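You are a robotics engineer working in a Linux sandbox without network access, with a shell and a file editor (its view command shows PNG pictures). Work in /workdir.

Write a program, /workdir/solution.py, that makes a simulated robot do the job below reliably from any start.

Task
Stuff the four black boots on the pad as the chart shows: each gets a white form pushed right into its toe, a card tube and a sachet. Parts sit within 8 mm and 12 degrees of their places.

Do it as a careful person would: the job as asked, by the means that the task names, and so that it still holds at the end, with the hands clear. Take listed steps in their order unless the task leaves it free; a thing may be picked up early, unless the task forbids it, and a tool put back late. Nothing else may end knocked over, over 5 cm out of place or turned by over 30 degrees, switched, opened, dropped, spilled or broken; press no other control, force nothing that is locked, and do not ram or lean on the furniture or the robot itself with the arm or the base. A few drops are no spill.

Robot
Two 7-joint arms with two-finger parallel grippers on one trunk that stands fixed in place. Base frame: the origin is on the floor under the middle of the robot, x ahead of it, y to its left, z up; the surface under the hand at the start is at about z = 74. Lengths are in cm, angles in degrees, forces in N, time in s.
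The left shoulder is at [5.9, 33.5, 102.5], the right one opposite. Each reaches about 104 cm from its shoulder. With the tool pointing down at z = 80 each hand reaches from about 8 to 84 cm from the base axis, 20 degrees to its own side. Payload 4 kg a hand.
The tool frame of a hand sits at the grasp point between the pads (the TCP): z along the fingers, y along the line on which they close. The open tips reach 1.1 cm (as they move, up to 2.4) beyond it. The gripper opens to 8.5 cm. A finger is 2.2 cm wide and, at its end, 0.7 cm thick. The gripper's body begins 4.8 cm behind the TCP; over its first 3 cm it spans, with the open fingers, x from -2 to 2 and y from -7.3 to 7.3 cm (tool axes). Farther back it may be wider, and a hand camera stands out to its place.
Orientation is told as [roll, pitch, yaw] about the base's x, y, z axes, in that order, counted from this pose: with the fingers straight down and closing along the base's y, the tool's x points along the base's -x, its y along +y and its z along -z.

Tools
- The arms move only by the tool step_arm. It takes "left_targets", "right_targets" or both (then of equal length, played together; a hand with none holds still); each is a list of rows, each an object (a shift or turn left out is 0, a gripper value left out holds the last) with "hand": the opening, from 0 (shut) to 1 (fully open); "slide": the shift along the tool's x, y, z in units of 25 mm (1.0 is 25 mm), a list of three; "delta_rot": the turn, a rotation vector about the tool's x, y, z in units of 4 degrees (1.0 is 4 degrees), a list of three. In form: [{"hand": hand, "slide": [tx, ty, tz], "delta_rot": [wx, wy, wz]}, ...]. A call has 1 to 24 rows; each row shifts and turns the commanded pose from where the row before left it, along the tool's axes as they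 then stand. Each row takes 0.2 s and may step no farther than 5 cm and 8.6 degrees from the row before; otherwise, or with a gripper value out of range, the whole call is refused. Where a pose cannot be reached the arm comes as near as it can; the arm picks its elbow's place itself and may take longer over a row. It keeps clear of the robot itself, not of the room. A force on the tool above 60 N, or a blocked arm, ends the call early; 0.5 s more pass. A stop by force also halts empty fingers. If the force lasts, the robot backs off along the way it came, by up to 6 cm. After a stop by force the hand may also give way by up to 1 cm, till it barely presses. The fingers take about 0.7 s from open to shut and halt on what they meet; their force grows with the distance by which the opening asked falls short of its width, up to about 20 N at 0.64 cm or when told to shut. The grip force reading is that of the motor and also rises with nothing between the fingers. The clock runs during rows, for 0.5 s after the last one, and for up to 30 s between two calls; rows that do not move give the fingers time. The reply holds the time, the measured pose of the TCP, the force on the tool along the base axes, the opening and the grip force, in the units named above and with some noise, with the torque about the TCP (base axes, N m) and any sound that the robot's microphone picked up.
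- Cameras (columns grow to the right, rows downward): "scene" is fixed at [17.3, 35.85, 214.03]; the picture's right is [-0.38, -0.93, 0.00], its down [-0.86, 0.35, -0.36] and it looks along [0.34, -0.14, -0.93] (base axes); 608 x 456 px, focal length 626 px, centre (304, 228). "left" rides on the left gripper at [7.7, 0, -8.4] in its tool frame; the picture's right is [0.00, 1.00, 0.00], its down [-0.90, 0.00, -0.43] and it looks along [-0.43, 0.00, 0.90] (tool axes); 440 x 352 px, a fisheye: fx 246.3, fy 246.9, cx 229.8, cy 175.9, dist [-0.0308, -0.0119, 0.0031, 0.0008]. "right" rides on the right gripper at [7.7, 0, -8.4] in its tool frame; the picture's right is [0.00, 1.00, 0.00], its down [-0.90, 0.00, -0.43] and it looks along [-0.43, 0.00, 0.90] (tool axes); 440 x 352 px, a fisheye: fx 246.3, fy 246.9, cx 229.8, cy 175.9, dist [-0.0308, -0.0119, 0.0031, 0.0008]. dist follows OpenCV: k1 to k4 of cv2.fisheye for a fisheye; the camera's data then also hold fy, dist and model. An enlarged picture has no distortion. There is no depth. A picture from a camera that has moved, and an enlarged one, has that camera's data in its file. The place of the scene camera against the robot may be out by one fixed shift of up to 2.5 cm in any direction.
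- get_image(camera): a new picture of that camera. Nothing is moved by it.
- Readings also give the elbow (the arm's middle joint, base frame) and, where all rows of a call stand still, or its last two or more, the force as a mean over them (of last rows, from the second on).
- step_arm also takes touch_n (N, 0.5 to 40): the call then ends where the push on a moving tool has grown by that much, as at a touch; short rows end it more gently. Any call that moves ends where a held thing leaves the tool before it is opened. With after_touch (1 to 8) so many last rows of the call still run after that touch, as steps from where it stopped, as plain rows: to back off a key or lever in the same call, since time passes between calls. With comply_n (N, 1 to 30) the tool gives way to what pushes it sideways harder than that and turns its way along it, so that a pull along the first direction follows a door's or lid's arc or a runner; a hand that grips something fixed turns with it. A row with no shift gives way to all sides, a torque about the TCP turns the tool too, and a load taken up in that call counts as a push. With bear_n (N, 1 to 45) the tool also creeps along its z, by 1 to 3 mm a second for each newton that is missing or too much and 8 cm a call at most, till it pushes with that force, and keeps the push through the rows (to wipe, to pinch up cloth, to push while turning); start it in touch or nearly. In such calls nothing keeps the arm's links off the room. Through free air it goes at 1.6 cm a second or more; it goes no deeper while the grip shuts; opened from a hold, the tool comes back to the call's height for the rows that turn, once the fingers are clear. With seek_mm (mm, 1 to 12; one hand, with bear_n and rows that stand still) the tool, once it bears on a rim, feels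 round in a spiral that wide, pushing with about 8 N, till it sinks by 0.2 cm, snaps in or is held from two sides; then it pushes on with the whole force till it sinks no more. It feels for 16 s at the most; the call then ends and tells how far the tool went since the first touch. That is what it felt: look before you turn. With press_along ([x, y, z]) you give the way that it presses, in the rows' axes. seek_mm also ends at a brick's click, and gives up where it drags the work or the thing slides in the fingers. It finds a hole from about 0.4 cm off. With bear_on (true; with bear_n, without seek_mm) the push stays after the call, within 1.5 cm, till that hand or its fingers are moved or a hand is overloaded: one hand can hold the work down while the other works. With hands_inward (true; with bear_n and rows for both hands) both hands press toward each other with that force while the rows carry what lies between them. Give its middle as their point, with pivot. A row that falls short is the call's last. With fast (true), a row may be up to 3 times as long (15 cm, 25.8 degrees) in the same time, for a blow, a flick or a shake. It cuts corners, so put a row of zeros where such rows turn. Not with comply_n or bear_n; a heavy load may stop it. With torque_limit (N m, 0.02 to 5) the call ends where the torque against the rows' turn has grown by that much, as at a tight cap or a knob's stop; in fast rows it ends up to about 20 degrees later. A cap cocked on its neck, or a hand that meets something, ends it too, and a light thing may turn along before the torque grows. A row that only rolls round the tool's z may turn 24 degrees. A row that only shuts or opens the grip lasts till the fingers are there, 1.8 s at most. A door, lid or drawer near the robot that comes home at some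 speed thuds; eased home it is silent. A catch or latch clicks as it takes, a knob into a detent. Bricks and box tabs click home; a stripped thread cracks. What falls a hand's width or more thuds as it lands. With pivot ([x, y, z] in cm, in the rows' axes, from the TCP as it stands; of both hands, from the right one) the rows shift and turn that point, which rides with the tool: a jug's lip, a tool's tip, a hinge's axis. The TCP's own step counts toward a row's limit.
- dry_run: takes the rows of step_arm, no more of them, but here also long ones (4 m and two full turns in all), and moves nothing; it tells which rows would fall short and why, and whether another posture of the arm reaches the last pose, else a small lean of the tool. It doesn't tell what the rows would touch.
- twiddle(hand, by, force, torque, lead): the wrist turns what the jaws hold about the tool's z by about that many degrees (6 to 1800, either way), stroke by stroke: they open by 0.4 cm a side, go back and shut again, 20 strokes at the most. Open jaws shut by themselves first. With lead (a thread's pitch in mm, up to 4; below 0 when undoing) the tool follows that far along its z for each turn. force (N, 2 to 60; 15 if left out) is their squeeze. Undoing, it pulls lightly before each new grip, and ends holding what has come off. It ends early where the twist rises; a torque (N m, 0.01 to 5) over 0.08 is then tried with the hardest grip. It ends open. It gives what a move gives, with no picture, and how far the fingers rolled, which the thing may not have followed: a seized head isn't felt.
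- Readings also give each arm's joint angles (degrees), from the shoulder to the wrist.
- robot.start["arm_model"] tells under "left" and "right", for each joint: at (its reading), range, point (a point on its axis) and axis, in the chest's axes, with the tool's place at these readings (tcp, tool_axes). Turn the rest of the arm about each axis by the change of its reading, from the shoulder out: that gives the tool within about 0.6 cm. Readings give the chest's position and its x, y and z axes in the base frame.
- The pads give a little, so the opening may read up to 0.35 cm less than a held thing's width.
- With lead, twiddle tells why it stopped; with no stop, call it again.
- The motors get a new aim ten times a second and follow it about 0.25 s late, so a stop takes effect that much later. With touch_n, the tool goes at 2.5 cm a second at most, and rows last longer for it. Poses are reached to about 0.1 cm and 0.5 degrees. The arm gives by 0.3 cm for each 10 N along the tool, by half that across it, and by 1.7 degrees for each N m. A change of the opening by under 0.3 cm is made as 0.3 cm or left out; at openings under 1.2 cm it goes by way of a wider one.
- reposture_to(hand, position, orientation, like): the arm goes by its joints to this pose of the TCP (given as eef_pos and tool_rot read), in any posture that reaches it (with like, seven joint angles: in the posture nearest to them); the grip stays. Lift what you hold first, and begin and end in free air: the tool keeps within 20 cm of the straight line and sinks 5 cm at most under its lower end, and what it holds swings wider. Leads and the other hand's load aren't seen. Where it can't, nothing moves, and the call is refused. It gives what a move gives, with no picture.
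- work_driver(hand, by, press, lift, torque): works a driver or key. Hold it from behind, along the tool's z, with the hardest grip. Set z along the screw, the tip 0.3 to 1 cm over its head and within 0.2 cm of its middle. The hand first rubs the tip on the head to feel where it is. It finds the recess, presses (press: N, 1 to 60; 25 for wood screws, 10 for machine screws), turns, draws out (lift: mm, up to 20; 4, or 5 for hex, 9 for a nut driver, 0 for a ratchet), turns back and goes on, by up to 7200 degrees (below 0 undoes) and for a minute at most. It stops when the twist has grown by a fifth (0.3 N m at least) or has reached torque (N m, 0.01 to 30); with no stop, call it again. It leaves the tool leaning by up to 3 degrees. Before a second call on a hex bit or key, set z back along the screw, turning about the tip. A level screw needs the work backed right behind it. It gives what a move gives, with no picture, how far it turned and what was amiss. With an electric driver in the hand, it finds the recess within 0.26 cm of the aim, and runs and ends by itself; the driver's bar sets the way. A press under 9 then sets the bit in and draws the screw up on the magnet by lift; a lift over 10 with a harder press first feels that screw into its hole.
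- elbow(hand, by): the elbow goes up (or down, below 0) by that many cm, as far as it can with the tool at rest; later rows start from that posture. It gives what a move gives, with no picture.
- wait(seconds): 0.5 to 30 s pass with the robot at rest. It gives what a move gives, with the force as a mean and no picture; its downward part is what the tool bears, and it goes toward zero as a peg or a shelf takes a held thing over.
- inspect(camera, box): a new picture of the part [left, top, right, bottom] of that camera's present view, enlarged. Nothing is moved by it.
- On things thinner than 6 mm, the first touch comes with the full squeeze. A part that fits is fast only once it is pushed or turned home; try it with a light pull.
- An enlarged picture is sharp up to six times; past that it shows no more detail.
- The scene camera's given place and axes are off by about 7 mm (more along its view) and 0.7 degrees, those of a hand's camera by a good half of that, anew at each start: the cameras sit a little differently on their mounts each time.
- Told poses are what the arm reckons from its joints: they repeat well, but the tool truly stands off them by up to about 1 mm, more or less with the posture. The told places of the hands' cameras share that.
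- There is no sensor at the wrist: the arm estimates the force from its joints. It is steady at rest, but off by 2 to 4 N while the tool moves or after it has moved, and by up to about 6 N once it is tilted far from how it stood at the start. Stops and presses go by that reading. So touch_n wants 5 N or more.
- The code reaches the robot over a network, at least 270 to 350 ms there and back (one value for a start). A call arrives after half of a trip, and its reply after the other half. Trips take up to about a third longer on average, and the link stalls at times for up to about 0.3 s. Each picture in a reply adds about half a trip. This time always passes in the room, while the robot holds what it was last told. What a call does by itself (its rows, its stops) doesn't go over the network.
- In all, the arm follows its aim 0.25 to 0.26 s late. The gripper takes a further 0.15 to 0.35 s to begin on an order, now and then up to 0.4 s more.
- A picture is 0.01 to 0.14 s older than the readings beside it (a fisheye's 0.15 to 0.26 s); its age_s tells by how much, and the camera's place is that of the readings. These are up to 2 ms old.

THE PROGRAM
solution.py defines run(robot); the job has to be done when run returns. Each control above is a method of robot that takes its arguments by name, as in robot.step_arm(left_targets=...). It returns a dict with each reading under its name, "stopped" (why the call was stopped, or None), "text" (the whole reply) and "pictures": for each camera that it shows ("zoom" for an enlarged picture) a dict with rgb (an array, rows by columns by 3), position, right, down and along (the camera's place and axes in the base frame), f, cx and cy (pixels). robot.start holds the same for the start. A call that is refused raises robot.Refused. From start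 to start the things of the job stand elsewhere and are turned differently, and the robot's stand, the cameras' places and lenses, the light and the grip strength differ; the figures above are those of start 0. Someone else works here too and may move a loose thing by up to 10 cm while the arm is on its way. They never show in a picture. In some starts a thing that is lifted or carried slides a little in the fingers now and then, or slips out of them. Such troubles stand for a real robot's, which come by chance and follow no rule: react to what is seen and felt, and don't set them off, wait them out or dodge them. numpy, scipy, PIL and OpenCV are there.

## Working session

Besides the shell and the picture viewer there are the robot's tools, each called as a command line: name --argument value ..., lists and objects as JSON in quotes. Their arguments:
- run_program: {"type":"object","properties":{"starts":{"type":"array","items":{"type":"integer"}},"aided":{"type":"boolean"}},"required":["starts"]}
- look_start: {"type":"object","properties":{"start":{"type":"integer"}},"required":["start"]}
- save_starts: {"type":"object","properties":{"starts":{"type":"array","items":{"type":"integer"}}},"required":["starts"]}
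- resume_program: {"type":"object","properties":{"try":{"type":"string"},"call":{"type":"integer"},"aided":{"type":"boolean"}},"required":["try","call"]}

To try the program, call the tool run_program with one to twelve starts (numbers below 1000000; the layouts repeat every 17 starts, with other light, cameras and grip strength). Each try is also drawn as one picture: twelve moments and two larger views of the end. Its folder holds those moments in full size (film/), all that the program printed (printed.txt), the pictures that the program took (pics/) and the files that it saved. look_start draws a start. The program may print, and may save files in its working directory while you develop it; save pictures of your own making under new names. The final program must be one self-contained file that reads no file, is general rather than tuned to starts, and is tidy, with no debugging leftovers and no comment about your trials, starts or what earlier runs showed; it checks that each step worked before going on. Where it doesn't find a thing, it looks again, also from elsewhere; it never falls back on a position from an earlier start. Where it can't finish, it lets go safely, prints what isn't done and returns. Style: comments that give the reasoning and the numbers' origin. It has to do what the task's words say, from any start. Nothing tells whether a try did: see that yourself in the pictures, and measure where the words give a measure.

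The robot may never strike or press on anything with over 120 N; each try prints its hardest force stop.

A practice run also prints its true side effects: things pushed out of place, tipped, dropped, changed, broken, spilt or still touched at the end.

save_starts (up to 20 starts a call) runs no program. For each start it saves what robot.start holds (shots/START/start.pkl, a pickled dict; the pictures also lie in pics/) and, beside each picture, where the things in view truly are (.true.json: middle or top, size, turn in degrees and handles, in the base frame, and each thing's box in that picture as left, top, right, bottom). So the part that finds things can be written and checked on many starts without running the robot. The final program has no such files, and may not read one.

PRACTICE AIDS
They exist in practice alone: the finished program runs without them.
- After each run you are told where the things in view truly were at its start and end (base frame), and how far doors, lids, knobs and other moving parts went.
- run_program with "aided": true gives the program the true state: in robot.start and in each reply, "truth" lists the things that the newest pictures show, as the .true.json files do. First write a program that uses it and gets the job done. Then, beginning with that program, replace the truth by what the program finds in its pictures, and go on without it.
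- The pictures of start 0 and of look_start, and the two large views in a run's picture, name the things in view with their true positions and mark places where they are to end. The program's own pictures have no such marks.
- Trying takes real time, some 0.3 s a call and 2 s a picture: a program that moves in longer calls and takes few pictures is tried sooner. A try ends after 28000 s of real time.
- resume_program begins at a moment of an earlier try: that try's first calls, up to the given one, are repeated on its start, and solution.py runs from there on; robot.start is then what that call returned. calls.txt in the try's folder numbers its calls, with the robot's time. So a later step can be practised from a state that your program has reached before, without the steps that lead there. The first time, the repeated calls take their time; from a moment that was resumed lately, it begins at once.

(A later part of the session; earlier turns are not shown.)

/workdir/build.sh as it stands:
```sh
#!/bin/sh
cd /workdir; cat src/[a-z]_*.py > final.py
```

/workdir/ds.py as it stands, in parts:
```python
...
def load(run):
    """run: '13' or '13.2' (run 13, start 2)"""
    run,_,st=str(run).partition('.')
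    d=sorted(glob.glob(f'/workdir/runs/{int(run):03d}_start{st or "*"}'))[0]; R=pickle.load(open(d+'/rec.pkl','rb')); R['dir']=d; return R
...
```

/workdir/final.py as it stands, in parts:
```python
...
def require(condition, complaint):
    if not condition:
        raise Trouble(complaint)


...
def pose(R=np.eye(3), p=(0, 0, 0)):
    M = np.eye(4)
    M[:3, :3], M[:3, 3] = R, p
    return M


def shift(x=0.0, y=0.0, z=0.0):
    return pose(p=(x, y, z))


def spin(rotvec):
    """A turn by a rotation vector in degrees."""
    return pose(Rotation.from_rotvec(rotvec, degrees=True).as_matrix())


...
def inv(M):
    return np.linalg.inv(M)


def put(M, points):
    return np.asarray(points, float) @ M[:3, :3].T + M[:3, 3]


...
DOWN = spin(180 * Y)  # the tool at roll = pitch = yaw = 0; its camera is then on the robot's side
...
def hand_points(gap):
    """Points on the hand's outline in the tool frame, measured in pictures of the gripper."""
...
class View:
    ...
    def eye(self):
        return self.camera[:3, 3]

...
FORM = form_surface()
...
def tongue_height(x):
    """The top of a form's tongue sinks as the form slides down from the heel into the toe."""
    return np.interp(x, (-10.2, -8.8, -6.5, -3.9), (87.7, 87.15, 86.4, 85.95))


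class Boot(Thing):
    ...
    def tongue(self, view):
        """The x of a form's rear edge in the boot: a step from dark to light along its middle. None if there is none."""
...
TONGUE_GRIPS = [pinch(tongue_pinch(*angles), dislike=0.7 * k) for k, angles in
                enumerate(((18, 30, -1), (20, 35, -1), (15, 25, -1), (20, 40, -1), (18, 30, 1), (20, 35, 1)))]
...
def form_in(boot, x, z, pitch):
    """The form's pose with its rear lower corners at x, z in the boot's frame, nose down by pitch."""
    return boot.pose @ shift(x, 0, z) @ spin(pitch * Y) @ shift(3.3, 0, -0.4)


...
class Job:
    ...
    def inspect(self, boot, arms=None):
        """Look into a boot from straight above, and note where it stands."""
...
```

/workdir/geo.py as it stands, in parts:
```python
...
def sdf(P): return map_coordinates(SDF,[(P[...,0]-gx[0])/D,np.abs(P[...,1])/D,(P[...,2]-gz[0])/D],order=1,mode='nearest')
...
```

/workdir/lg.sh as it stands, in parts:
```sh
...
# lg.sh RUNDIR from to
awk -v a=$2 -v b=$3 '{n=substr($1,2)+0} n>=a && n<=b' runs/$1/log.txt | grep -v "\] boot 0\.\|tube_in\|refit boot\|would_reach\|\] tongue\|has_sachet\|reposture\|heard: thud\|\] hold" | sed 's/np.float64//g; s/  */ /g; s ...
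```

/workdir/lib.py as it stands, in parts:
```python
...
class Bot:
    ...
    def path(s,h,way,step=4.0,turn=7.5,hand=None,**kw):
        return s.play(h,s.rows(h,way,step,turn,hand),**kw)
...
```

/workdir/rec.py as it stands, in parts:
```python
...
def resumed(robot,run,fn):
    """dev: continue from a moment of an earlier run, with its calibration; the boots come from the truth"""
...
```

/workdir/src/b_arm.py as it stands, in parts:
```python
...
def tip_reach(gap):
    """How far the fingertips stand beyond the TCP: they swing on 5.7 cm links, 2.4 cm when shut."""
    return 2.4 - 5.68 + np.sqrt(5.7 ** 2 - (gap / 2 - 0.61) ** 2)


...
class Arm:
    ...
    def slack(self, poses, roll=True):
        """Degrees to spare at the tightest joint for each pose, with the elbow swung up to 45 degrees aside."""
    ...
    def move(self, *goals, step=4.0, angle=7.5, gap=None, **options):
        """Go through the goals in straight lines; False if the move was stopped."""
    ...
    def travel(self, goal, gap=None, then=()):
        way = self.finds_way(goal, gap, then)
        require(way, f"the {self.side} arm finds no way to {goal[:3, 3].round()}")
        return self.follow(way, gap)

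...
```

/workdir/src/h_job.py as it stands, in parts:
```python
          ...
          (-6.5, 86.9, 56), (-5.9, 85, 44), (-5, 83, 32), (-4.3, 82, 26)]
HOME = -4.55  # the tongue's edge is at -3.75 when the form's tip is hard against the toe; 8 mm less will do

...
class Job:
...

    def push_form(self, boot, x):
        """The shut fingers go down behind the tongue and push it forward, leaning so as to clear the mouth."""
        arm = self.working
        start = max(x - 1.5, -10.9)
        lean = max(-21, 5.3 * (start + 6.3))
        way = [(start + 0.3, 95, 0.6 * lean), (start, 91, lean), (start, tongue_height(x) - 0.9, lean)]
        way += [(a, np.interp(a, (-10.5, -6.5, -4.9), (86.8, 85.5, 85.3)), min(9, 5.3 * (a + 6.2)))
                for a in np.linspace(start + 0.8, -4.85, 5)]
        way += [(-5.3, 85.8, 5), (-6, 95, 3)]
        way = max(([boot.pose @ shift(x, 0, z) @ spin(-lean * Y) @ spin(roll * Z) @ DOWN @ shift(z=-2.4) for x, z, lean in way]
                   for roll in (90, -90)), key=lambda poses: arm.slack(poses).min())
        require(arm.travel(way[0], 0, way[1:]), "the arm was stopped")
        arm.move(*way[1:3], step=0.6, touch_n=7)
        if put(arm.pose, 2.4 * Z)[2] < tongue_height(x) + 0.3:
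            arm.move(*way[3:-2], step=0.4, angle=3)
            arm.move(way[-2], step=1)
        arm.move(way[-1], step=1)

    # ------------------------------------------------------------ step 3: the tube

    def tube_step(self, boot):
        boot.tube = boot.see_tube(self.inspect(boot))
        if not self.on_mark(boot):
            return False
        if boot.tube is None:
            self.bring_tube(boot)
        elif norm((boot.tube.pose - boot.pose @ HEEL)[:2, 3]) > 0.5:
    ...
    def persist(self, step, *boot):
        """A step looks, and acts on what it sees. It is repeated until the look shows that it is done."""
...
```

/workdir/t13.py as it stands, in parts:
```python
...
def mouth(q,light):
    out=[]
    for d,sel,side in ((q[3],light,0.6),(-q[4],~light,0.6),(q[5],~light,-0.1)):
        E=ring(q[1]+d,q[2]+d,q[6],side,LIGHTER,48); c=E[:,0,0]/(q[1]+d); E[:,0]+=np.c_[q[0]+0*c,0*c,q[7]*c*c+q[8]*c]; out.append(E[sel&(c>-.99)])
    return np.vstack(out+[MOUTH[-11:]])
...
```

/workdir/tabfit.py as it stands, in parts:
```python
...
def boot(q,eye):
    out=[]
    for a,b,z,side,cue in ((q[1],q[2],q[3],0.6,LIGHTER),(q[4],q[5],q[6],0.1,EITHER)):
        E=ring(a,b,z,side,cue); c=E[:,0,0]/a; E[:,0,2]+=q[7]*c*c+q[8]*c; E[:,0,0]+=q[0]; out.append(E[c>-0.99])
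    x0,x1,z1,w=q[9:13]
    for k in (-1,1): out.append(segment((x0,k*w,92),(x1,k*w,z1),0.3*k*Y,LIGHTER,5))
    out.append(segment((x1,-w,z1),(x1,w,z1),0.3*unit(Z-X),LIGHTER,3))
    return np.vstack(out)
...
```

resume_program --try "034_start38" --call 115 --aided true

```text
start 38: the program ran to its end; ended at 268 s after 16 calls; force stops 0; side effects: none; picture: runs/035_start38/film.png
truly, at the start (base frame, cm): marked boot pad middle [48.4, 22.3, 74.2], turned -89.0 degrees; left black boot middle [48.1, 40.4, 84.2], turned 1.0 degrees; right black boot middle [48.3, 29.3, 84.2], turned 1.0 degrees; left black boot middle [48.4, 15.2, 84.2], turned 1.0 degrees; right black boot middle [48.6, 4.1, 84.2], turned 1.0 degrees; white shoe form middle [34.6, 53.0, 78.9], turned 3.0 degrees; card tube middle [51.8, -14.0, 82.0], turned -74.0 degrees; silica gel sachet middle [29.6, -11.7, 77.1], turned -78.0 degrees; white shoe form middle [36.8, 63.8, 78.9], turned -9.0 degrees; card tube middle [54.9, -26.0, 82.0], turned 41.0 degrees; silica gel sachet middle [31.0, -18.8, 77.1], turned -78.0 degrees; white shoe form middle [55.4, 53.1, 78.9], turned -2.0 degrees; card tube middle [60.2, -8.5, 82.0], turned 77.0 degrees; silica gel sachet middle [34.4, -10.7, 77.1], turned -78.0 degrees; white shoe form middle [67.6, 63.1, 78.9], turned -1.0 degrees; card tube middle [73.5, -14.4, 82.0], turned -43.0 degrees
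truly, at the end (base frame, cm): marked boot pad middle [48.5, 22.3, 74.2], turned -89.0 degrees; left black boot middle [48.1, 40.4, 84.2], turned 1.0 degrees; right black boot middle [48.3, 29.3, 84.2], turned 1.0 degrees; left black boot middle [48.4, 15.2, 84.2], turned 1.0 degrees; right black boot middle [48.6, 4.1, 84.2], turned 1.0 degrees; white shoe form middle [51.8, 40.7, 81.4], turned 0.0 degrees; card tube middle [51.8, -14.0, 82.0], turned -74.0 degrees; silica gel sachet middle [29.6, -11.7, 77.1], turned -78.0 degrees; white shoe form middle [46.3, 29.3, 82.0], turned 2.0 degrees; card tube middle [54.9, -26.0, 82.0], turned 41.0 degrees; silica gel sachet middle [31.0, -18.8, 77.1], turned -78.0 degrees; white shoe form middle [55.4, 53.1, 78.9], turned -2.0 degrees; card tube middle [60.2, -8.5, 82.0], turned 77.0 degrees; silica gel sachet middle [34.4, -10.7, 77.1], turned -78.0 degrees; white shoe form middle [67.6, 63.1, 78.9], turned -1.0 degrees; card tube middle [73.5, -14.4, 82.0], turned -43.0 degrees
held [ 0.4   0.09 84.7 ] 2.0 24 {'foot_top_z': [76.9, 92.5]} gap 0.72 [-0.9, -0.2, 0.0]
let go [ 0.1  0.1 84. ] 3.0 25 {'foot_top_z': [76.2, 91.7]} gap 1.6 [-1.6, 0.5, -0.1]
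waited [ 0.1  0.1 84. ] 3.0 25 {'foot_top_z': [76.2, 91.7]} gap 1.6 [-1.6, 0.5, -0.1]
1.5 back [-0.1  0.1 83.8] 3.0 23 {'foot_top_z': [76.2, 91.4]} gap 1.6 [-1.2, 0.1, -0.5]
3 back [-2.    0.03 82.  ] 2.0 5 {'foot_top_z': [76.3, 87.7]} gap 1.6 [-2.4, 0.5, -0.5]
6 back [-2.    0.03 82.  ] 2.0 5 {'foot_top_z': [76.3, 87.7]} gap 1.6 [-0.2, -2.5, -0.4]
-9.341240432475635
end [-2.03  0.13 82.  ] 2.0 5 {'foot_top_z': [76.3, 87.7]} gap 8.48 [-0.4, -1.0, -2.3]
cpu 0 calls 16 t 266.0
```

```bash
cd /workdir && python - <<'E'
import ds,numpy as np,final as F,glob,pickle
np.set_printoptions(suppress=True,precision=2,linewidth=200)
R=ds.load('34.38')
for e in R['log']:
    if e['n'] in (89,120,129,138,200):
        for t in e['truth'] or []:
            if 'form' in t['name'] and t['centre'][2]>79.5: print(e['n'],t)
E
ls plan*.py; sed -n 1,60p plan4.py; ls *.npy *.npz
```

```text
89 {'name': 'white shoe form', 'centre': [46.7, 40.7, 81.9], 'size': [15.5, 6.9, 10.0], 'yaw': 2.0, 'tilt': 5, 'foot_top_z': [76.3, 87.6]}
120 {'name': 'white shoe form', 'centre': [51.8, 40.7, 81.4], 'size': [15.5, 6.9, 10.0], 'yaw': 0.0, 'tilt': 2, 'foot_top_z': [76.1, 86.7]}
120 {'name': 'white shoe form', 'centre': [45.3, 29.3, 82.6], 'size': [15.5, 6.9, 10.0], 'yaw': 3.0, 'tilt': 7, 'foot_top_z': [76.6, 88.6]}
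129 {'name': 'white shoe form', 'centre': [51.8, 40.7, 81.4], 'size': [15.5, 6.9, 10.0], 'yaw': 0.0, 'tilt': 2, 'foot_top_z': [76.1, 86.7]}
129 {'name': 'white shoe form', 'centre': [45.3, 29.3, 82.6], 'size': [15.5, 6.9, 10.0], 'yaw': 3.0, 'tilt': 7, 'foot_top_z': [76.6, 88.6]}
138 {'name': 'white shoe form', 'centre': [51.8, 40.7, 81.4], 'size': [15.5, 6.9, 10.0], 'yaw': 0.0, 'tilt': 2, 'foot_top_z': [76.1, 86.7]}
138 {'name': 'white shoe form', 'centre': [45.3, 29.3, 82.6], 'size': [15.5, 6.9, 10.0], 'yaw': 3.0, 'tilt': 7, 'foot_top_z': [76.6, 88.6]}
plan1.py
plan2.py
plan3.py
plan4.py
from final import *
import geo
from geo import FORM
# boot SDF shifted forward a little, rim a little higher
def sdf(P):
    Q=P-[0.15,0,0]; Q[...,2]-=np.clip((Q[...,2]-89)/2.3,0,1)*(0.55*((Q[...,0]+6.8)/6)**2-0.2).clip(-.2,.5); return geo.sdf(Q)
F=FORM.reshape(-1,3); Fn=F*(1,0.9,1)
H=hand_points(0.7); H=H[H[:,2]>-13]; H2=hand_points(1.6); H2=H2[H2[:,2]>-13]
G=tongue_pinch(18,30)
Xs=np.arange(-12,-1,0.2)
for Zc in (104,102,100,98,96,94,93,92,91,90,89):
    s=f'z{Zc}: '
    for th in (54,58,62,66,70):
        d=np.array([sdf(put(form_in(np.eye(4),x,Zc,th),F)).min() for x in Xs]); ok=d>max(min(d.max()-0.1,0.3),-1)
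        s+=f' {th}: {Xs[ok].min():5.1f}..{Xs[ok].max():4.1f} ({d.max():.2f})'
    print(s)
for th in (62,56,50,44,38,32,28,24,20,16):
    s=f'th{th}: '; z0=76.3+11.2*sin(th)-0.0
    for dz in (0.2,0.6,1.0,1.5):
        Zc=z0+dz
        d=np.array([sdf(put(form_in(np.eye(4),x,Zc,th),Fn)).min() for x in Xs]); g=np.array([sdf(put(form_in(np.eye(4),x,Zc,th)@G,H2)).min() for x in Xs])
        ok=(d>0.05); ok2=g>0.1
        f=lambda ok:f'{Xs[ok].min():5.1f}..{Xs[ok].max():4.1f}' if ok.any() else '     -     '
        s+=f' z{Zc:.1f} F {f(ok)} G {f(ok2)}|'
    print(s)
cl.npz
formS.npy
formp.npy
ribs.npy
sdf.npy
```

```bash
cd /workdir && sed -n 1,60p geo.py | cut -c1-220; python - <<'E'
import geo,numpy as np
x=np.arange(-15,0,0.05)
for y in (0,1.1,2):
  print('y',y)
  for z in np.arange(79,92,1.):
    d=geo.sdf(np.c_[x,0*x+y,0*x+z]); 
    i=np.argmin(abs(x+7)); 
    j=i
    while j>0 and d[j]>0: j-=1
    print(z,round(x[j],2),end=' | ')
  print()
E
```

```text
import numpy as np,cv2
from scipy.ndimage import distance_transform_edt as edt, map_coordinates
from scipy.interpolate import PchipInterpolator as PI
HEEL=np.array([(-12.9,76),(-12.9,77.85),(-13.2,80),(-12.9,82),(-12.45,85),(-12.3,87),(-12.45,88.5),(-12.85,91.35)])
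FRONT=np.array([(12.7,76),(12.7,78),(12.3,79.5),(11.1,80.2),(9.1,80.7),(7.1,81.2),(5.1,81.7),(3.1,82.7),(2.1,83.4),(1.1,84.4),(0.1,85.7),(-0.6,87.3),(-0.9,89),(-0.9,91.35)])
SOLE=np.array([(-14,77.85),(-7.5,77.8),(-5,77.5),(-2,76.95),(1.5,76.4),(5,76.4),(9,76.65),(13,77.05)])
D=0.1; gx=np.arange(-26,16,D); gy=np.arange(0,8,D); gz=np.arange(74,110,D)
def build():
    X,Y,Z=np.meshgrid(gx,gy,gz,indexing='ij',sparse=True)
    a=np.interp(Z,HEEL[:,1],HEEL[:,0]); b=np.interp(Z,FRONT[:,1],FRONT[:,0])
    w=np.interp(Z,[76,79,82,85,88,91.35],[4.4,4.3,3.8,3.55,3.5,3.6])
    n=np.interp(Z,[78,86],[2.6,2.0])
    def ins(m): return (np.abs((X-(a+b)/2)/((b-a)/2+m))**n+(Y/(w+m))**n)<1
    inner=ins(0)&(Z>np.interp(X,SOLE[:,0],SOLE[:,1]))
    solid=(Z<91.35)&~inner
    solid|=(Z>90)&(Z<94.1)&(Y<0.7)&(np.abs(X-(-13.0-(Z-91.35)*0.08))<0.2)
    s=(edt(~solid)-edt(solid)); return ((s-0.5*np.sign(s))*D).astype(np.float32)
try: SDF=np.load('sdf.npy')
except Exception: SDF=build(); np.save('sdf.npy',SDF)
def sdf(P): return map_coordinates(SDF,[(P[...,0]-gx[0])/D,np.abs(P[...,1])/D,(P[...,2]-gz[0])/D],order=1,mode='nearest')
# form: table attitude, origin under the truth centre
RX=[-7.9,-6.75,-5.75,-4.75,-3.75,-1.75,0.25,2.25,4.25,5.25,6.25,7.05,7.55,7.9]
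RH=[9.45,8.2,7.3,6.6,6.05,5.2,4.55,4.15,3.7,3.45,2.95,2.35,1.55,0.8]
def form(nx=26,nt=21):
    h=PI(RX,RH); w=PI([-8,-5,-2.8,1,5,6.5,7.4,7.9],[3.7,3.48,3.42,3.15,2.9,2.7,2.3,1.6])
    cx=PI([0,0.5,1.2,3,5.5,7.5,9.5],[-2.7,-3.6,-4.35,-5.45,-6.55,-7.35,-7.9])
    t=np.linspace(0,np.pi,nt)[None,:]; s=np.sin(np.linspace(0,np.pi/2,nx))[:,None]
    def sec(x):
        n=np.interp(x,[-7,7],[2.15,2.4]); b=np.interp(x,[-2.8,7.9],[0,0.4])
        return w(x)*np.sign(np.cos(t))*np.abs(np.cos(t))**(2/n),b+(h(x)-b)*np.abs(np.sin(t))**(2/n)
    x0=np.full((1,nt),-5.)
    for _ in range(25): x0=0.5*x0+0.5*cx(sec(x0)[1])
    x=x0+(7.9-x0)*s; y,z=sec(x); return np.stack([x,y,z],-1)
FORM=form()
def gripper(gap):
    """outline points (s across in the boot's plane, lateral, depth behind the closed tips)"""
    g=gap/2; pts=[]
    prof=[(0,0.65,1.1),(0.6,0.65,1.1),(0.7,1.1,0.75),(1.1,1.3,0.75),(3.7,1.3,1.1),(4.5,1.9,1.35),(4.6,2.9,0.8),(4.9,3.25,0.8),(8.5,6.2,1.4),(9.0,6.35,1.4),(9.4,6.1,1.4),(10.9,4.25,1.2),(12.5,3.8,1),(18,3.8,1)]
    for (d0,s0,l0),(d1,s1,l1) in zip(prof,prof[1:]):
        for k in np.linspace(0,1,max(2,int(np.hypot(d1-d0,s1-s0)/0.3))):
            d=d0+k*(d1-d0); s=s0+k*(s1-s0)+g*np.interp(d,[5,9,10],[1,0.25,0]); l=l0+k*(l1-l0)
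            for sg in(-1,1): pts+=[(sg*s,l,d),(sg*s,0,d)]
    for d in np.arange(4,11,.5): pts+=[(sg*(1.7+(g if d<6 else 0)),1.95,d) for sg in (-1,1)]
    return np.array(pts)
def place(P,X,Z,phi):
    """tool-frame points (s forward, lateral, d up) with the tips at X,Z, leaning phi toward the heel"""
    c,s=np.cos(np.radians(phi)),np.sin(np.radians(phi)); X=np.asarray(X)[...,None];Z=np.asarray(Z)[...,None]
    x=X+P[:,0]*c-P[:,2]*s; z=Z+P[:,0]*s+P[:,2]*c
    return np.stack([x,np.broadcast_to(P[:,1],x.shape),z],-1)
def held(phi0,depth):
    top=np.array([-7.9,0,9.45]); c,s=np.cos(np.radians(phi0)),np.sin(np.radians(phi0))
    tip=top+depth*np.array([s,0,-c])-0.25*np.array([c,0,s])
    F=FORM[:,:11].reshape(-1,3)-tip
    return np.stack([F[:,0]*c+F[:,2]*s,F[:,1],-F[:,0]*s+F[:,2]*c],1)
def draw(poses,F,G,name):
    ims=[]
    for X,Z,phi in poses:
        S=14; im=np.full((34*S,40*S,3),255,np.uint8); f=lambda p:np.round(np.stack([(p[...,0]+25)*S,(108-p[...,-1])*S],-1)).astype(np.int32)
        for c in (HEEL,FRONT,SOLE,np.array([(-13,91),(-13.2,94.1)])): cv2.polylines(im,[f(c)],False,(0,0,0),2)
        for P,col in((F,(255,0,0)),(G,(0,140,0))):
y 0
79.0 -13.1 | 80.0 -13.3 | 81.0 -13.1 | 82.0 -13.0 | 83.0 -12.8 | 84.0 -12.7 | 85.0 -12.5 | 86.0 -12.4 | 87.0 -12.4 | 88.0 -12.5 | 89.0 -12.6 | 90.0 -12.7 | 91.0 -12.8 | 
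y 1.1
79.0 -12.9 | 80.0 -13.1 | 81.0 -12.9 | 82.0 -12.7 | 83.0 -12.6 | 84.0 -12.4 | 85.0 -12.2 | 86.0 -12.1 | 87.0 -12.1 | 88.0 -12.2 | 89.0 -12.3 | 90.0 -12.4 | 91.0 -12.6 | 
y 2
79.0 -12.3 | 80.0 -12.4 | 81.0 -12.2 | 82.0 -12.0 | 83.0 -11.9 | 84.0 -11.7 | 85.0 -11.5 | 86.0 -11.3 | 87.0 -11.3 | 88.0 -11.4 | 89.0 -11.5 | 90.0 -11.7 | 91.0 -11.8 | 
```

```bash
cd /workdir && cat > t54.py <<'E'
from final import *
import geo
def sdf(P):
    Q=P-[0.15,0,0]; Q[...,2]-=np.clip((Q[...,2]-89)/2.3,0,1)*(0.55*((Q[...,0]+6.8)/6)**2-0.2).clip(-.2,.5); return geo.sdf(Q)
F=FORM.reshape(-1,3); Fn=F*(1,0.9,1)
def dense(g):
    H=hand_points(g); return H[H[:,2]>-13]
class B: pose=np.eye(4)
for k,G in enumerate(TONGUE_GRIPS[:4]):
  print('grip',k)
  for st in [(-5,83,32),(-4.3,82,26),(-3.9,82,26),(-3.5,82,26),(-3.8,81.5,24),(-3.4,81.5,24),(-3.6,81.2,22),(-3.2,81.2,22),(-3.2,80.8,20),(-2.8,80.5,18)]:
    M=form_in(B,*st); P=put(M,Fn); d=sdf(P); crest=sdf(put(M,FORM[:,15]))[:17].min()
    H=put(M@G.pose,dense(1.6)); h=sdf(H)
    print(st,'form %.2f'%d.min(),P[d.argmin()].round(1),'crest %.2f'%crest,'nose',put(M,(7.9,0,0.5)).round(2),'hand %.2f'%h.min(),H[h.argmin()].round(1))
E
python t54.py
```

```text
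grip 0
(-5, 83, 32) form 0.56 [-5.4  2.9 86.1] crest 0.60 nose [ 4.55  0.   77.15] hand 0.14 [-2.5  2.5 91.5]
(-4.3, 82, 26) form 0.45 [ 2.4  0.4 82.7] crest 0.46 nose [ 5.81  0.   77.18] hand -0.06 [-2.7  2.7 91. ]
(-3.9, 82, 26) form 0.21 [ 2.8  0.4 82.7] crest 0.24 nose [ 6.21  0.   77.18] hand -0.22 [-2.3  2.7 91. ]
(-3.5, 82, 26) form 0.01 [ 3.2  0.4 82.7] crest 0.04 nose [ 6.61  0.   77.18] hand -0.43 [-1.9  2.7 91. ]
(-3.8, 81.5, 24) form 0.40 [ 2.9  0.  82.4] crest 0.40 nose [ 6.47  0.   77.04] hand -0.26 [-2.8  3.  91. ]
(-3.4, 81.5, 24) form 0.20 [ 3.3  0.4 82.4] crest 0.20 nose [ 6.87  0.   77.04] hand -0.37 [-2.4  3.  91. ]
(-3.6, 81.2, 22) form 0.35 [ 3.   0.  82.4] crest 0.35 nose [ 6.82  0.   77.1 ] hand -0.60 [-10.6   3.5  90.8]
(-3.2, 81.2, 22) form 0.19 [ 3.4  0.4 82.4] crest 0.19 nose [ 7.22  0.   77.1 ] hand -0.54 [-10.2   3.5  90.8]
(-3.2, 80.8, 20) form 0.35 [ 3.4  0.  82.2] crest 0.35 nose [ 7.36  0.   77.06] hand -0.81 [-11.7   3.7  90.7]
(-2.8, 80.5, 18) form 0.25 [ 3.7  0.4 82.1] crest 0.25 nose [ 7.88  0.   77.13] hand -1.36 [-11.7   3.7  90.1]
grip 1
(-5, 83, 32) form 0.56 [-5.4  2.9 86.1] crest 0.60 nose [ 4.55  0.   77.15] hand 0.04 [-2.6  2.7 91.4]
(-4.3, 82, 26) form 0.45 [ 2.4  0.4 82.7] crest 0.46 nose [ 5.81  0.   77.18] hand -0.26 [-9.6  3.5 91. ]
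(-3.9, 82, 26) form 0.21 [ 2.8  0.4 82.7] crest 0.24 nose [ 6.21  0.   77.18] hand -0.32 [-2.4  2.9 90.9]
(-3.5, 82, 26) form 0.01 [ 3.2  0.4 82.7] crest 0.04 nose [ 6.61  0.   77.18] hand -0.53 [-2.   2.9 90.9]
(-3.8, 81.5, 24) form 0.40 [ 2.9  0.  82.4] crest 0.40 nose [ 6.47  0.   77.04] hand -0.47 [-10.6   3.7  90.9]
(-3.4, 81.5, 24) form 0.20 [ 3.3  0.4 82.4] crest 0.20 nose [ 6.87  0.   77.04] hand -0.52 [-2.5  3.2 90.9]
(-3.6, 81.2, 22) form 0.35 [ 3.   0.  82.4] crest 0.35 nose [ 6.82  0.   77.1 ] hand -0.94 [-10.7   3.7  90.4]
(-3.2, 81.2, 22) form 0.19 [ 3.4  0.4 82.4] crest 0.19 nose [ 7.22  0.   77.1 ] hand -0.77 [-10.3   3.7  90.4]
(-3.2, 80.8, 20) form 0.35 [ 3.4  0.  82.2] crest 0.35 nose [ 7.36  0.   77.06] hand -1.25 [-11.8   3.9  90.2]
(-2.8, 80.5, 18) form 0.25 [ 3.7  0.4 82.1] crest 0.25 nose [ 7.88  0.   77.13] hand -1.67 [-11.7   3.9  89.6]
grip 2
(-5, 83, 32) form 0.56 [-5.4  2.9 86.1] crest 0.60 nose [ 4.55  0.   77.15] hand 0.29 [-2.4  2.3 91.6]
(-4.3, 82, 26) form 0.45 [ 2.4  0.4 82.7] crest 0.46 nose [ 5.81  0.   77.18] hand 0.09 [-2.6  2.5 91.1]
(-3.9, 82, 26) form 0.21 [ 2.8  0.4 82.7] crest 0.24 nose [ 6.21  0.   77.18] hand -0.10 [-2.2  2.5 91.1]
(-3.5, 82, 26) form 0.01 [ 3.2  0.4 82.7] crest 0.04 nose [ 6.61  0.   77.18] hand -0.31 [-1.8  2.5 91.1]
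(-3.8, 81.5, 24) form 0.40 [ 2.9  0.  82.4] crest 0.40 nose [ 6.47  0.   77.04] hand -0.08 [-2.7  2.8 91.2]
(-3.4, 81.5, 24) form 0.20 [ 3.3  0.4 82.4] crest 0.20 nose [ 6.87  0.   77.04] hand -0.19 [-2.3  2.8 91.2]
(-3.6, 81.2, 22) form 0.35 [ 3.   0.  82.4] crest 0.35 nose [ 6.82  0.   77.1 ] hand -0.17 [-10.5   3.3  91.2]
(-3.2, 81.2, 22) form 0.19 [ 3.4  0.4 82.4] crest 0.19 nose [ 7.22  0.   77.1 ] hand -0.18 [-2.5  2.8 91. ]
(-3.2, 80.8, 20) form 0.35 [ 3.4  0.  82.2] crest 0.35 nose [ 7.36  0.   77.06] hand -0.50 [-10.5   3.3  90.6]
(-2.8, 80.5, 18) form 0.25 [ 3.7  0.4 82.1] crest 0.25 nose [ 7.88  0.   77.13] hand -0.91 [-11.6   3.5  90.6]
grip 3
(-5, 83, 32) form 0.56 [-5.4  2.9 86.1] crest 0.60 nose [ 4.55  0.   77.15] hand -0.02 [-2.5  2.6 91.4]
(-4.3, 82, 26) form 0.45 [ 2.4  0.4 82.7] crest 0.46 nose [ 5.81  0.   77.18] hand -0.41 [-9.5  3.6 90.7]
(-3.9, 82, 26) form 0.21 [ 2.8  0.4 82.7] crest 0.24 nose [ 6.21  0.   77.18] hand -0.32 [-9.1  3.6 90.7]
(-3.5, 82, 26) form 0.01 [ 3.2  0.4 82.7] crest 0.04 nose [ 6.61  0.   77.18] hand -0.51 [-1.9  2.8 90.8]
(-3.8, 81.5, 24) form 0.40 [ 2.9  0.  82.4] crest 0.40 nose [ 6.47  0.   77.04] hand -0.85 [-10.5   3.9  90.5]
(-3.4, 81.5, 24) form 0.20 [ 3.3  0.4 82.4] crest 0.20 nose [ 6.87  0.   77.04] hand -0.82 [-10.1   3.9  90.5]
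(-3.6, 81.2, 22) form 0.35 [ 3.   0.  82.4] crest 0.35 nose [ 6.82  0.   77.1 ] hand -1.12 [-10.6   3.9  90. ]
(-3.2, 81.2, 22) form 0.19 [ 3.4  0.4 82.4] crest 0.19 nose [ 7.22  0.   77.1 ] hand -0.97 [-10.2   3.9  90. ]
(-3.2, 80.8, 20) form 0.35 [ 3.4  0.  82.2] crest 0.35 nose [ 7.36  0.   77.06] hand -1.64 [-11.7   4.2  89.8]
(-2.8, 80.5, 18) form 0.25 [ 3.7  0.4 82.1] crest 0.25 nose [ 7.88  0.   77.13] hand -2.11 [-10.1   9.7  89.2]
```

```bash
cd /workdir && cat > solution.py <<'E'
import sys; sys.path.insert(0,'/workdir')
import rec, numpy as np
def run(robot):
    import final as F
    from final import shift,spin,Y,Z,DOWN,put,inv
    def go(job,r):
        arm=job.left; boot=job.boots[1]
        def tell(tag):
            T=r.get_image(camera='left')['truth']
            for t in T:
                if 'form' in t['name'] and t['centre'][2]>79.5 and abs(t['centre'][1]-29)<4:
                    print(tag,put(inv(boot.pose),t['centre']),t['yaw'],t['tilt'],'tip',put(inv(boot.pose)@arm.pose,F.tip_reach(arm.gap)*Z),'gap',arm.gap,r.last['left_ft_force'],arm.stopped)
        v=job.inspect(boot,[arm]); print(boot.tongue(v)); tell('start')
        r.inspect(camera='left',box=[170,130,290,260])
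        gap=2.4
        def at(x,z,lean,roll): return boot.pose@shift(x,0,z)@spin(-lean*Y)@shift(gap/2)@spin(roll*Z)@DOWN@shift(z=-F.tip_reach(gap))
        way=[(-10.6,95,-15),(-11.3,91,-21),(-11.55,87.5,-21),(-11.55,85.9,-21),(-10.5,86.5,-21),(-9.5,87.2,-18),(-9.8,95,-10)]
        way=max(([at(*w,roll) for w in way] for roll in (90,-90)),key=lambda p:arm.slack(p).min())
        arm.travel(way[0],gap,way[1:])
        arm.move(*way[1:3],step=0.6,touch_n=7); tell('near')
        arm.move(way[3],step=0.3,touch_n=7); tell('down')
        arm.move(way[4],step=0.3); tell('forward')
        arm.move(way[5],step=0.3); tell('forward')
        arm.move(way[6],step=1)
        v=job.inspect(boot,[arm]); print(boot.tongue(v)); tell('end')
    rec.resumed(robot,'34.38',go)
E
```

```text
(no output)
```

resume_program --try "034_start38" --call 120 --aided true

```text
start 38: the program ran to its end; ended at 289 s after 21 calls; force stops 0; side effects: none; picture: runs/036_start38/film.png
truly, at the start (base frame, cm): marked boot pad middle [48.4, 22.3, 74.2], turned -89.0 degrees; left black boot middle [48.1, 40.4, 84.2], turned 1.0 degrees; right black boot middle [48.3, 29.3, 84.2], turned 1.0 degrees; left black boot middle [48.4, 15.2, 84.2], turned 1.0 degrees; right black boot middle [48.6, 4.1, 84.2], turned 1.0 degrees; white shoe form middle [34.6, 53.0, 78.9], turned 3.0 degrees; card tube middle [51.8, -14.0, 82.0], turned -74.0 degrees; silica gel sachet middle [29.6, -11.7, 77.1], turned -78.0 degrees; white shoe form middle [36.8, 63.8, 78.9], turned -9.0 degrees; card tube middle [54.9, -26.0, 82.0], turned 41.0 degrees; silica gel sachet middle [31.0, -18.8, 77.1], turned -78.0 degrees; white shoe form middle [55.4, 53.1, 78.9], turned -2.0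 degrees; card tube middle [60.2, -8.5, 82.0], turned 77.0 degrees; silica gel sachet middle [34.4, -10.7, 77.1], turned -78.0 degrees; white shoe form middle [67.6, 63.1, 78.9], turned -1.0 degrees; card tube middle [73.5, -14.4, 82.0], turned -43.0 degrees
truly, at the end (base frame, cm): marked boot pad middle [48.5, 22.2, 74.2], turned -89.0 degrees; left black boot middle [48.1, 40.4, 84.2], turned 1.0 degrees; right black boot middle [48.1, 29.4, 84.2], turned 2.0 degrees; left black boot middle [48.5, 15.2, 84.2], turned 1.0 degrees; right black boot middle [48.6, 4.1, 84.2], turned 1.0 degrees; white shoe form middle [51.8, 40.7, 81.4], turned 0.0 degrees; card tube middle [51.8, -14.0, 82.0], turned -74.0 degrees; silica gel sachet middle [29.6, -11.7, 77.1], turned -78.0 degrees; white shoe form middle [46.4, 29.3, 82.0], turned 3.0 degrees; card tube middle [54.9, -26.0, 82.0], turned 41.0 degrees; silica gel sachet middle [31.0, -18.8, 77.1], turned -78.0 degrees; white shoe form middle [55.4, 53.1, 78.9], turned -2.0 degrees; card tube middle [60.2, -8.5, 82.0], turned 77.0 degrees; silica gel sachet middle [34.4, -10.7, 77.1], turned -78.0 degrees; white shoe form middle [67.6, 63.1, 78.9], turned -1.0 degrees; card tube middle [73.5, -14.4, 82.0], turned -43.0 degrees
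-11.079716834648666
start [-3.01  0.12 82.6 ] 3.0 7 tip [-10.15   0.37  98.15] gap 8.48 [-0.8, 2.0, -1.9] None
near [-3.11  0.12 82.6 ] 3.0 7 tip [-10.31  -0.05  87.16] gap 2.32 [2.0, -0.5, 1.6] None
down [-3.11  0.12 82.6 ] 3.0 7 tip [-10.34  -0.09  85.99] gap 2.32 [0.3, 2.8, -2.3] stopped in row 6 (left hand): the force on the tool changed by as much as was asked; the commanded pose now lies on the row's line, as far along as the tool got
forward [-2.91  0.12 82.8 ] 3.0 7 tip [-9.75  0.04 86.22] gap 2.32 [-3.6, -0.4, 2.8] None
forward [-2.31  0.11 82.5 ] 3.0 0 tip [-8.47  0.09 86.8 ] gap 2.32 [-3.9, -1.6, -0.3] None
-9.086567261284875
end [-1.75  0.03 82.  ] 3.0 5 tip [-9.98  0.48 98.09] gap 8.51 [1.0, -1.1, -1.0] None
cpu 1 calls 21 t 287.4
```

```bash
cd /workdir && cp -r src src_old36 && python - <<'E'
p='src/h_job.py'; s=open(p).read()
a=s.index('    def push_form'); b=s.index('    # ------------------------------------------------------------ step 3')
s=s[:a]+'''    def push_form(self, boot, x):
        """The fingers go down behind the tongue, at x, and push it forward, leaning so as to clear the mouth."""
        arm = self.working
        if x > -10.1:
            gap, start = 0, max(x - 1.5, -10.9)
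            lean = max(-21, 5.3 * (start + 6.3))
            way = [(start + 0.3, 95, 0.6 * lean), (start, 91, lean), (start, tongue_height(x) - 0.9, lean)]
            way += [(a, np.interp(a, (-10.5, -6.5, -4.9), (86.8, 85.5, 85.3)), min(9, 5.3 * (a + 6.2)))
                    for a in np.linspace(start + 0.8, -4.85, 5)]
            way += [(-5.3, 85.8, 5), (-6, 95, 3)]
        else:  # It has rocked back and sticks in the heel, 1 cm from the wall. One finger fits in and draws it free.
            gap = 2.4
            way = [(-10.6, 95, -15), (-11.3, 91, -21), (HOOK, 86.1, -21), (-10.5, 86.5, -21), (-9.5, 87.2, -18), (-9.8, 95, -10)]
        tip = shift(0, 0, tip_reach(gap))
        way = max(([boot.pose @ shift(a, 0, z) @ spin(-lean * Y) @ shift(gap / 2) @ spin(roll * Z) @ DOWN @ inv(tip)
                    for a, z, lean in way] for roll in (90, -90)), key=lambda poses: arm.slack(poses).min())
        require(arm.travel(way[0], gap, way[1:]), "the arm was stopped")
        arm.move(*way[1:3], step=0.6, touch_n=7)
        if arm.pose[2, 3] < way[2][2, 3] + 1.2:  # else the fingers have come down on something
            arm.move(*way[3:-2], step=0.4, angle=3)
            arm.move(way[-2], step=1)
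        arm.move(way[-1], step=1)

'''+s[b:]
s=s.replace('HOME = -4.55','HOOK = -11.5\nHOME = -4.55')
open(p,'w').write(s)
E
./build.sh; cat > solution.py <<'E'
import sys; sys.path.insert(0,'/workdir')
import rec, numpy as np
def run(robot):
    import final as F
    F.HOOK=-11.35
    def go(job,r):
        job.working=job.left
        print(job.persist(job.form_step,job.boots[1]))
    rec.resumed(robot,'34.38',go)
    print(open('log.txt').read()[-1500:])
E
```

```text
(no output)
```

resume_program --try "034_start38" --call 120 --aided true

```text
start 38: the program ran to its end; ended at 306 s after 22 calls; force stops 0; side effects: none; picture: runs/037_start38/film.png
truly, at the start (base frame, cm): marked boot pad middle [48.4, 22.3, 74.2], turned -89.0 degrees; left black boot middle [48.1, 40.4, 84.2], turned 1.0 degrees; right black boot middle [48.3, 29.3, 84.2], turned 1.0 degrees; left black boot middle [48.4, 15.2, 84.2], turned 1.0 degrees; right black boot middle [48.6, 4.1, 84.2], turned 1.0 degrees; white shoe form middle [34.6, 53.0, 78.9], turned 3.0 degrees; card tube middle [51.8, -14.0, 82.0], turned -74.0 degrees; silica gel sachet middle [29.6, -11.7, 77.1], turned -78.0 degrees; white shoe form middle [36.8, 63.8, 78.9], turned -9.0 degrees; card tube middle [54.9, -26.0, 82.0], turned 41.0 degrees; silica gel sachet middle [31.0, -18.8, 77.1], turned -78.0 degrees; white shoe form middle [55.4, 53.1, 78.9], turned -2.0 degrees; card tube middle [60.2, -8.5, 82.0], turned 77.0 degrees; silica gel sachet middle [34.4, -10.7, 77.1], turned -78.0 degrees; white shoe form middle [67.6, 63.1, 78.9], turned -1.0 degrees; card tube middle [73.5, -14.4, 82.0], turned -43.0 degrees
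truly, at the end (base frame, cm): marked boot pad middle [48.5, 22.3, 74.2], turned -89.0 degrees; left black boot middle [48.2, 40.4, 84.2], turned 1.0 degrees; right black boot middle [48.4, 29.3, 84.2], turned 0.0 degrees; left black boot middle [48.5, 15.2, 84.2], turned 1.0 degrees; right black boot middle [48.6, 4.1, 84.2], turned 1.0 degrees; white shoe form middle [51.9, 40.7, 81.4], turned 0.0 degrees; card tube middle [51.8, -14.0, 82.0], turned -74.0 degrees; silica gel sachet middle [29.6, -11.7, 77.1], turned -78.0 degrees; white shoe form middle [52.1, 29.2, 81.4], turned 2.0 degrees; card tube middle [54.9, -26.0, 82.0], turned 41.0 degrees; silica gel sachet middle [31.0, -18.8, 77.1], turned -78.0 degrees; white shoe form middle [55.4, 53.1, 78.9], turned -2.0 degrees; card tube middle [60.2, -8.5, 82.0], turned 77.0 degrees; silica gel sachet middle [34.4, -10.7, 77.1], turned -78.0 degrees; white shoe form middle [67.6, 63.1, 78.9], turned -1.0 degrees; card tube middle [73.5, -14.4, 82.0], turned -43.0 degrees
True
cpu 1 calls 22 t 304.7
[3] boot 0.86 [41.45 29.11 91.  ] 0.7 err [-0.  -0.1] yaw 1.0 tilt 0
[3] tongue -11.08 80
[12] boot 0.87 [41.53 29.18 91.  ] 0.4 err [-0.02 -0.07] yaw 0.0 tilt 0
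[12] tongue -9.02 114
[15] form_step.push_form stopped: stopped in row 15 (left hand): the force on the tool changed by as much as was asked; the 
[21] boot 0.86 [41.52 29.2  91.  ] 0.3 err [-0.03 -0.06] yaw 0.0 tilt 0
[21] tongue -4.36 90
[22] JUDGE boot 0.1 0 | form [-0.2  0.2  0. ] t2 | tube - | sachet -
[22] JUDGE boot 0.1 -1 | form [-0.2 -0.1  0. ] t3 | tube - | sachet -
[22] JUDGE boot 0.1 0 | form - | tube - | sachet -
[22] JUDGE boot 0.0 0 | form - | tube - | sachet -
```

```bash
cd /workdir && sed -i 's/(HOOK, 86.1, -21)/(-11.45, 86.1, -21)/; /^HOOK = /d' src/h_job.py && ./build.sh; awk '{n=substr($1,2)+0} n>=262 && n<=345' runs/034_start40/log.txt | sed 's/np.float64//g; s/  */ /g; s/\[ /[/g' | cut -c1-330 | grep -v "tube_in\|\] boot 0"; python - <<'E'
import ds
R=ds.load('34.40')
for e in R['log']:
    if 296<=e['n']<=312:
        r=e['read']; print(e['n'],e['name'],e['tag'],r['right_eef_pos'],r['right_tool_rot'],r['right_joint angles'],e['kw'] if e['name']!='step_arm' else '')
print(R['start']['arm_model']['right']['range'])
E
```

```text
[268] refit tube 0.85 [66.03 -29.56 82. ] 0.0 err [0.03 -0.06] yaw -71.0 tilt 0
[268] refit tube 0.85 [66.03 -29.56 82. ] 0.0 err [0.03 -0.06] yaw -71.0 tilt 0
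[272] took tube right gap 5.43 tilt 10
[274] tube_step.bring_tube stopped: stopped in row 4 (right hand): the held thing left the tool; the commanded pose is now the
[274] PRINT Trouble: the tube slipped out.
[291] rummage [66.03 -29.57 91.26] tube[66.3 -29.4 82. ]0.82[0. 0. 1.]
[297] refit tube 0.90 [66.3 -29.45 82. ] 0.0 err [-0. -0.05] yaw -75.0 tilt 0
[297] refit tube 0.90 [66.3 -29.45 82. ] 0.0 err [-0. -0.05] yaw -75.0 tilt 0
[301] took tube right gap 5.36 tilt 0
[302] bring_tube.would_reach dry: right hand would fall short: row 15, 16, 17, 18, 19 (row 15: joint 6, 7 at its end (1 is at the shoulder); short by 2.0 cm and 0.0 degrees; another posture of t
[303] bring_tube.would_reach dry: right hand would fall short: row 4, 5, 6, 7, 8, 9, 10, 11, 12, 13, 20, 21, 22 (row 4: joint 6, 7 at its end (1 is at the shoulder); short by 0.8 cm and 9.0 degr
[305] reposture_to REFUSED it found no way there; nothing moved
[306] bring_tube.would_reach dry: right hand would fall short: row 11, 14 (row 11: joint 6, 7 at its end (1 is at the shoulder); short by 2.6 cm and 0.0 degrees; another posture of the arm reach
[307] bring_tube.would_reach dry: right hand would fall short: row 2, 3, 4, 5, 6, 7, 8, 9, 10, 11, 12, 20, 21 (row 2: joint 6, 7 at its end (1 is at the shoulder); short by 0.4 cm and 4.0 degree
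[309] reposture_to REFUSED it found no way there; nothing moved
[310] bring_tube.would_reach dry: right hand would fall short: row 11, 14 (row 11: joint 6, 7 at its end (1 is at the shoulder); short by 2.0 cm and 0.0 degrees; another posture of the arm reach
[311] bring_tube.would_reach dry: right hand would fall short: row 2, 3, 4, 5, 6, 7, 8, 9, 10, 11, 12, 20, 21 (row 2: joint 6, 7 at its end (1 is at the shoulder); short by 0.4 cm and 4.0 degree
[311] PRINT Trouble: the right arm finds no way to [40. -2. 113.].
[321] rummage.would_reach dry: right hand would fall short: row 8, 9, 10, 11, 12, 13, 14 (row 8: joint 7 at its end (1 is at the shoulder); short by 0.8 cm and 5.0 degrees; another posture of
[325] recover.rummage said: ['right hand out of reach, approached as far as the arm can: row 1']
[327] recover.rummage said: ['right hand out of reach, approached as far as the arm can: row 1']
[329] rummage.would_reach dry: right hand would fall short: row 15, 16, 17, 18 (row 15: joint 5, 7 at its end (1 is at the shoulder); short by 1.3 cm and 7.0 degrees; another posture of the a
[338] rummage [66.3 -29.45 82. ] tube[66.3 -29.5 82. ]0.87[0. 0. 1.]
[345] refit tube 0.83 [66.33 -29.46 82. ] 0.0 err [0.03 0.04] yaw -75.0 tilt 0
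[345] refit tube 0.83 [66.33 -29.46 82. ] 0.0 err [0.03 0.04] yaw -75.0 tilt 0
296 step_arm bring_tube.approach [66.23, -29.55, 95.15] [0.0, 0.0, 180.0] [24.0, 50.6, 51.6, 58.3, 142.6, -85.7, -162.1] 
297 get_image bring_tube.approach [66.23, -29.55, 95.15] [0.0, 0.0, 180.0] [24.0, 50.6, 51.6, 58.3, 142.6, -85.7, -162.1] {'camera': 'right'}
298 step_arm bring_tube.approach [66.25, -29.47, 95.15] [0.0, 0.1, -180.0] [24.2, 50.5, 51.6, 58.4, 142.7, -85.6, -162.1] 
299 step_arm bring_tube.take [66.28, -29.38, 90.11] [0.0, 0.0, -180.0] [25.1, 53.2, 51.0, 63.6, 140.7, -79.3, -160.0] 
300 step_arm take.grip [66.27, -29.39, 90.13] [0.0, 0.1, -180.0] [25.1, 53.2, 51.0, 63.6, 140.7, -79.3, -160.0] 
301 step_arm bring_tube.take [66.31, -29.46, 94.14] [0.1, 0.1, -180.0] [24.6, 51.3, 52.3, 59.4, 141.7, -84.6, -161.5] 
302 dry_run bring_tube.would_reach [66.31, -29.46, 94.14] [0.1, 0.1, -180.0] [24.6, 51.3, 52.3, 59.4, 141.7, -84.6, -161.5] {}
303 dry_run bring_tube.would_reach [66.31, -29.46, 94.14] [0.1, 0.1, -180.0] [24.6, 51.3, 52.3, 59.4, 141.7, -84.6, -161.5] {}
304 step_arm bring_tube.unwind [60.31, -29.79, 116.98] [0.1, 0.2, -180.0] [18.7, 40.0, 54.3, 32.8, 144.6, -116.0, -169.3] 
306 dry_run bring_tube.would_reach [60.31, -29.79, 116.98] [0.1, 0.2, -180.0] [18.7, 40.0, 54.3, 32.8, 144.6, -116.0, -169.3] {}
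307 dry_run bring_tube.would_reach [60.31, -29.79, 116.98] [0.1, 0.2, -180.0] [18.7, 40.0, 54.3, 32.8, 144.6, -116.0, -169.3] {}
308 step_arm bring_tube.unwind [60.27, -29.75, 116.94] [0.0, 0.1, -180.0] [18.7, 40.0, 54.3, 32.9, 144.5, -116.0, -169.3] 
310 dry_run bring_tube.would_reach [60.27, -29.75, 116.94] [0.0, 0.1, -180.0] [18.7, 40.0, 54.3, 32.9, 144.5, -116.0, -169.3] {}
311 dry_run bring_tube.would_reach [60.27, -29.75, 116.94] [0.0, 0.1, -180.0] [18.7, 40.0, 54.3, 32.9, 144.5, -116.0, -169.3] {}
312 dry_run recover.would_reach [60.27, -29.75, 116.94] [0.0, 0.1, -180.0] [18.7, 40.0, 54.3, 32.9, 144.5, -116.0, -169.3] {}
[[-175.0, 175.0], [-126.0, 126.0], [-175.0, 175.0], [2.0, 145.0], [-175.0, 175.0], [-117.0, 117.0], [-175.0, 175.0]]
```

```bash
cd /workdir && python - <<'E'
import glob,pickle,numpy as np,collections
for d in sorted(glob.glob('runs/03[0-4]_start*'))+sorted(glob.glob('runs/02[789]_start*')):
    try: R=pickle.load(open(d+'/rec.pkl','rb'))
    except Exception: continue
    out=[]
    for side in('left','right'):
        prev=False
        for e in R['log']:
            j=e['read'].get(side+'_joint angles')
            if not j: continue
            f=j[5]<-10
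            if f!=prev: out.append(f"{side[0]}{e['n']}{'+' if f else '-'}{e['tag'].split('.')[0]}/{e['name'][:4]}")
            prev=f
    ref=open(d+'/log.txt').read().count('REFUSED'); rp=sum(e['name']=='reposture_to' for e in R['log'])
    print(d[5:],'rep',rp,'ref',ref,*out)
E
```

```text
030_start12 rep 5 ref 2 l132+bring_form/step l137-form_step/step l152+recover/step l173-form_step/step l175+form_step/step l203-form_step/step l207+recover/step l245-form_step/step l247+form_step/step l597-rummage/repo l702+recover/step
030_start4 rep 3 ref 6 l203+recover/step l257-form_step/step l259+form_step/step
030_start7 rep 5 ref 9 l224+bring_form/step l226-bring_form/step l266+known/step l634-rummage/repo l729+known/step l814-rummage/repo r337+known/step r377-recover/step r549+known/step r664-known/step r667+known/step r673-known/step r676+known/step r964-rummage/repo r969+recover/step
030_start9 rep 3 ref 3 l147+recover/step l220-bring_form/step l243+recover/step l266-recover/step l269+recover/step l292-recover/step l295+recover/step l318-recover/step l321+recover/step l340-recover/step l343+recover/step l367-recover/step l370+recover/step l390-recover/step l393+recover/step l412-recover/step l415+recover/step l435-recover/step l438+recover/step l789-recover/step
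031_start13 rep 2 ref 1 l128+bring_form/step l132-form_step/step r220+recover/step r424-rummage/repo r448+recover/step
031_start2 rep 1 ref 2
031_start5 rep 1 ref 0 r338+recover/step r398-rummage/repo
033_start12 rep 3 ref 6 l105+bring_form/step l107-bring_form/step l259+known/step l264-tube_step/step r328+recover/step r365-recover/step r369+recover/step r402-recover/step r406+recover/step r515-inspect/repo
033_start3 rep 5 ref 3 l146+recover/step l170-form_step/step l172+form_step/step l283-form_step/step l288+form_step/step l454-rummage/repo l509+known/step l572-rummage/repo l627+known/step r432+known/step r439-known/step r443+use/step r536-rummage/repo r550+known/step r557-known/step r561+use/step r661-rummage/repo
033_start7 rep 3 ref 3 l173+recover/step l177-recover/step l233+recover/step l353-approach/repo
033_start9 rep 2 ref 0 l150+recover/step l171-form_step/step l173+form_step/step l235-bring_form/step l236+bring_form/step l240-bring_form/step l244+form_step/step l248-form_step/step l253+form_step/step r582+known/step r598-use/step
034_start38 rep 5 ref 0
034_start40 rep 5 ref 3 r289+recover/step
034_start42 rep 5 ref 0
034_start44 rep 5 ref 0
034_start46 rep 6 ref 0 l111+bring_form/step l115-form_step/step
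034_start48 rep 7 ref 0 l178+form_step/step l180-form_step/step r243+recover/step r250-park/repo
027_start101 rep 0 ref 0
027_start24 rep 0 ref 0
027_start26 rep 0 ref 0
028_start11 rep 0 ref 0
028_start2 rep 0 ref 0
028_start5 rep 0 ref 0
029_start1 rep 1 ref 2 r171+look_aslant/step
029_start11 rep 1 ref 0
029_start13 rep 2 ref 0 r88+look_aslant/step r108-look_from/repo r138+look_aslant/step
029_start14 rep 0 ref 5
029_start16 rep 0 ref 1 r109+look_aslant/step
029_start3 rep 0 ref 0
```

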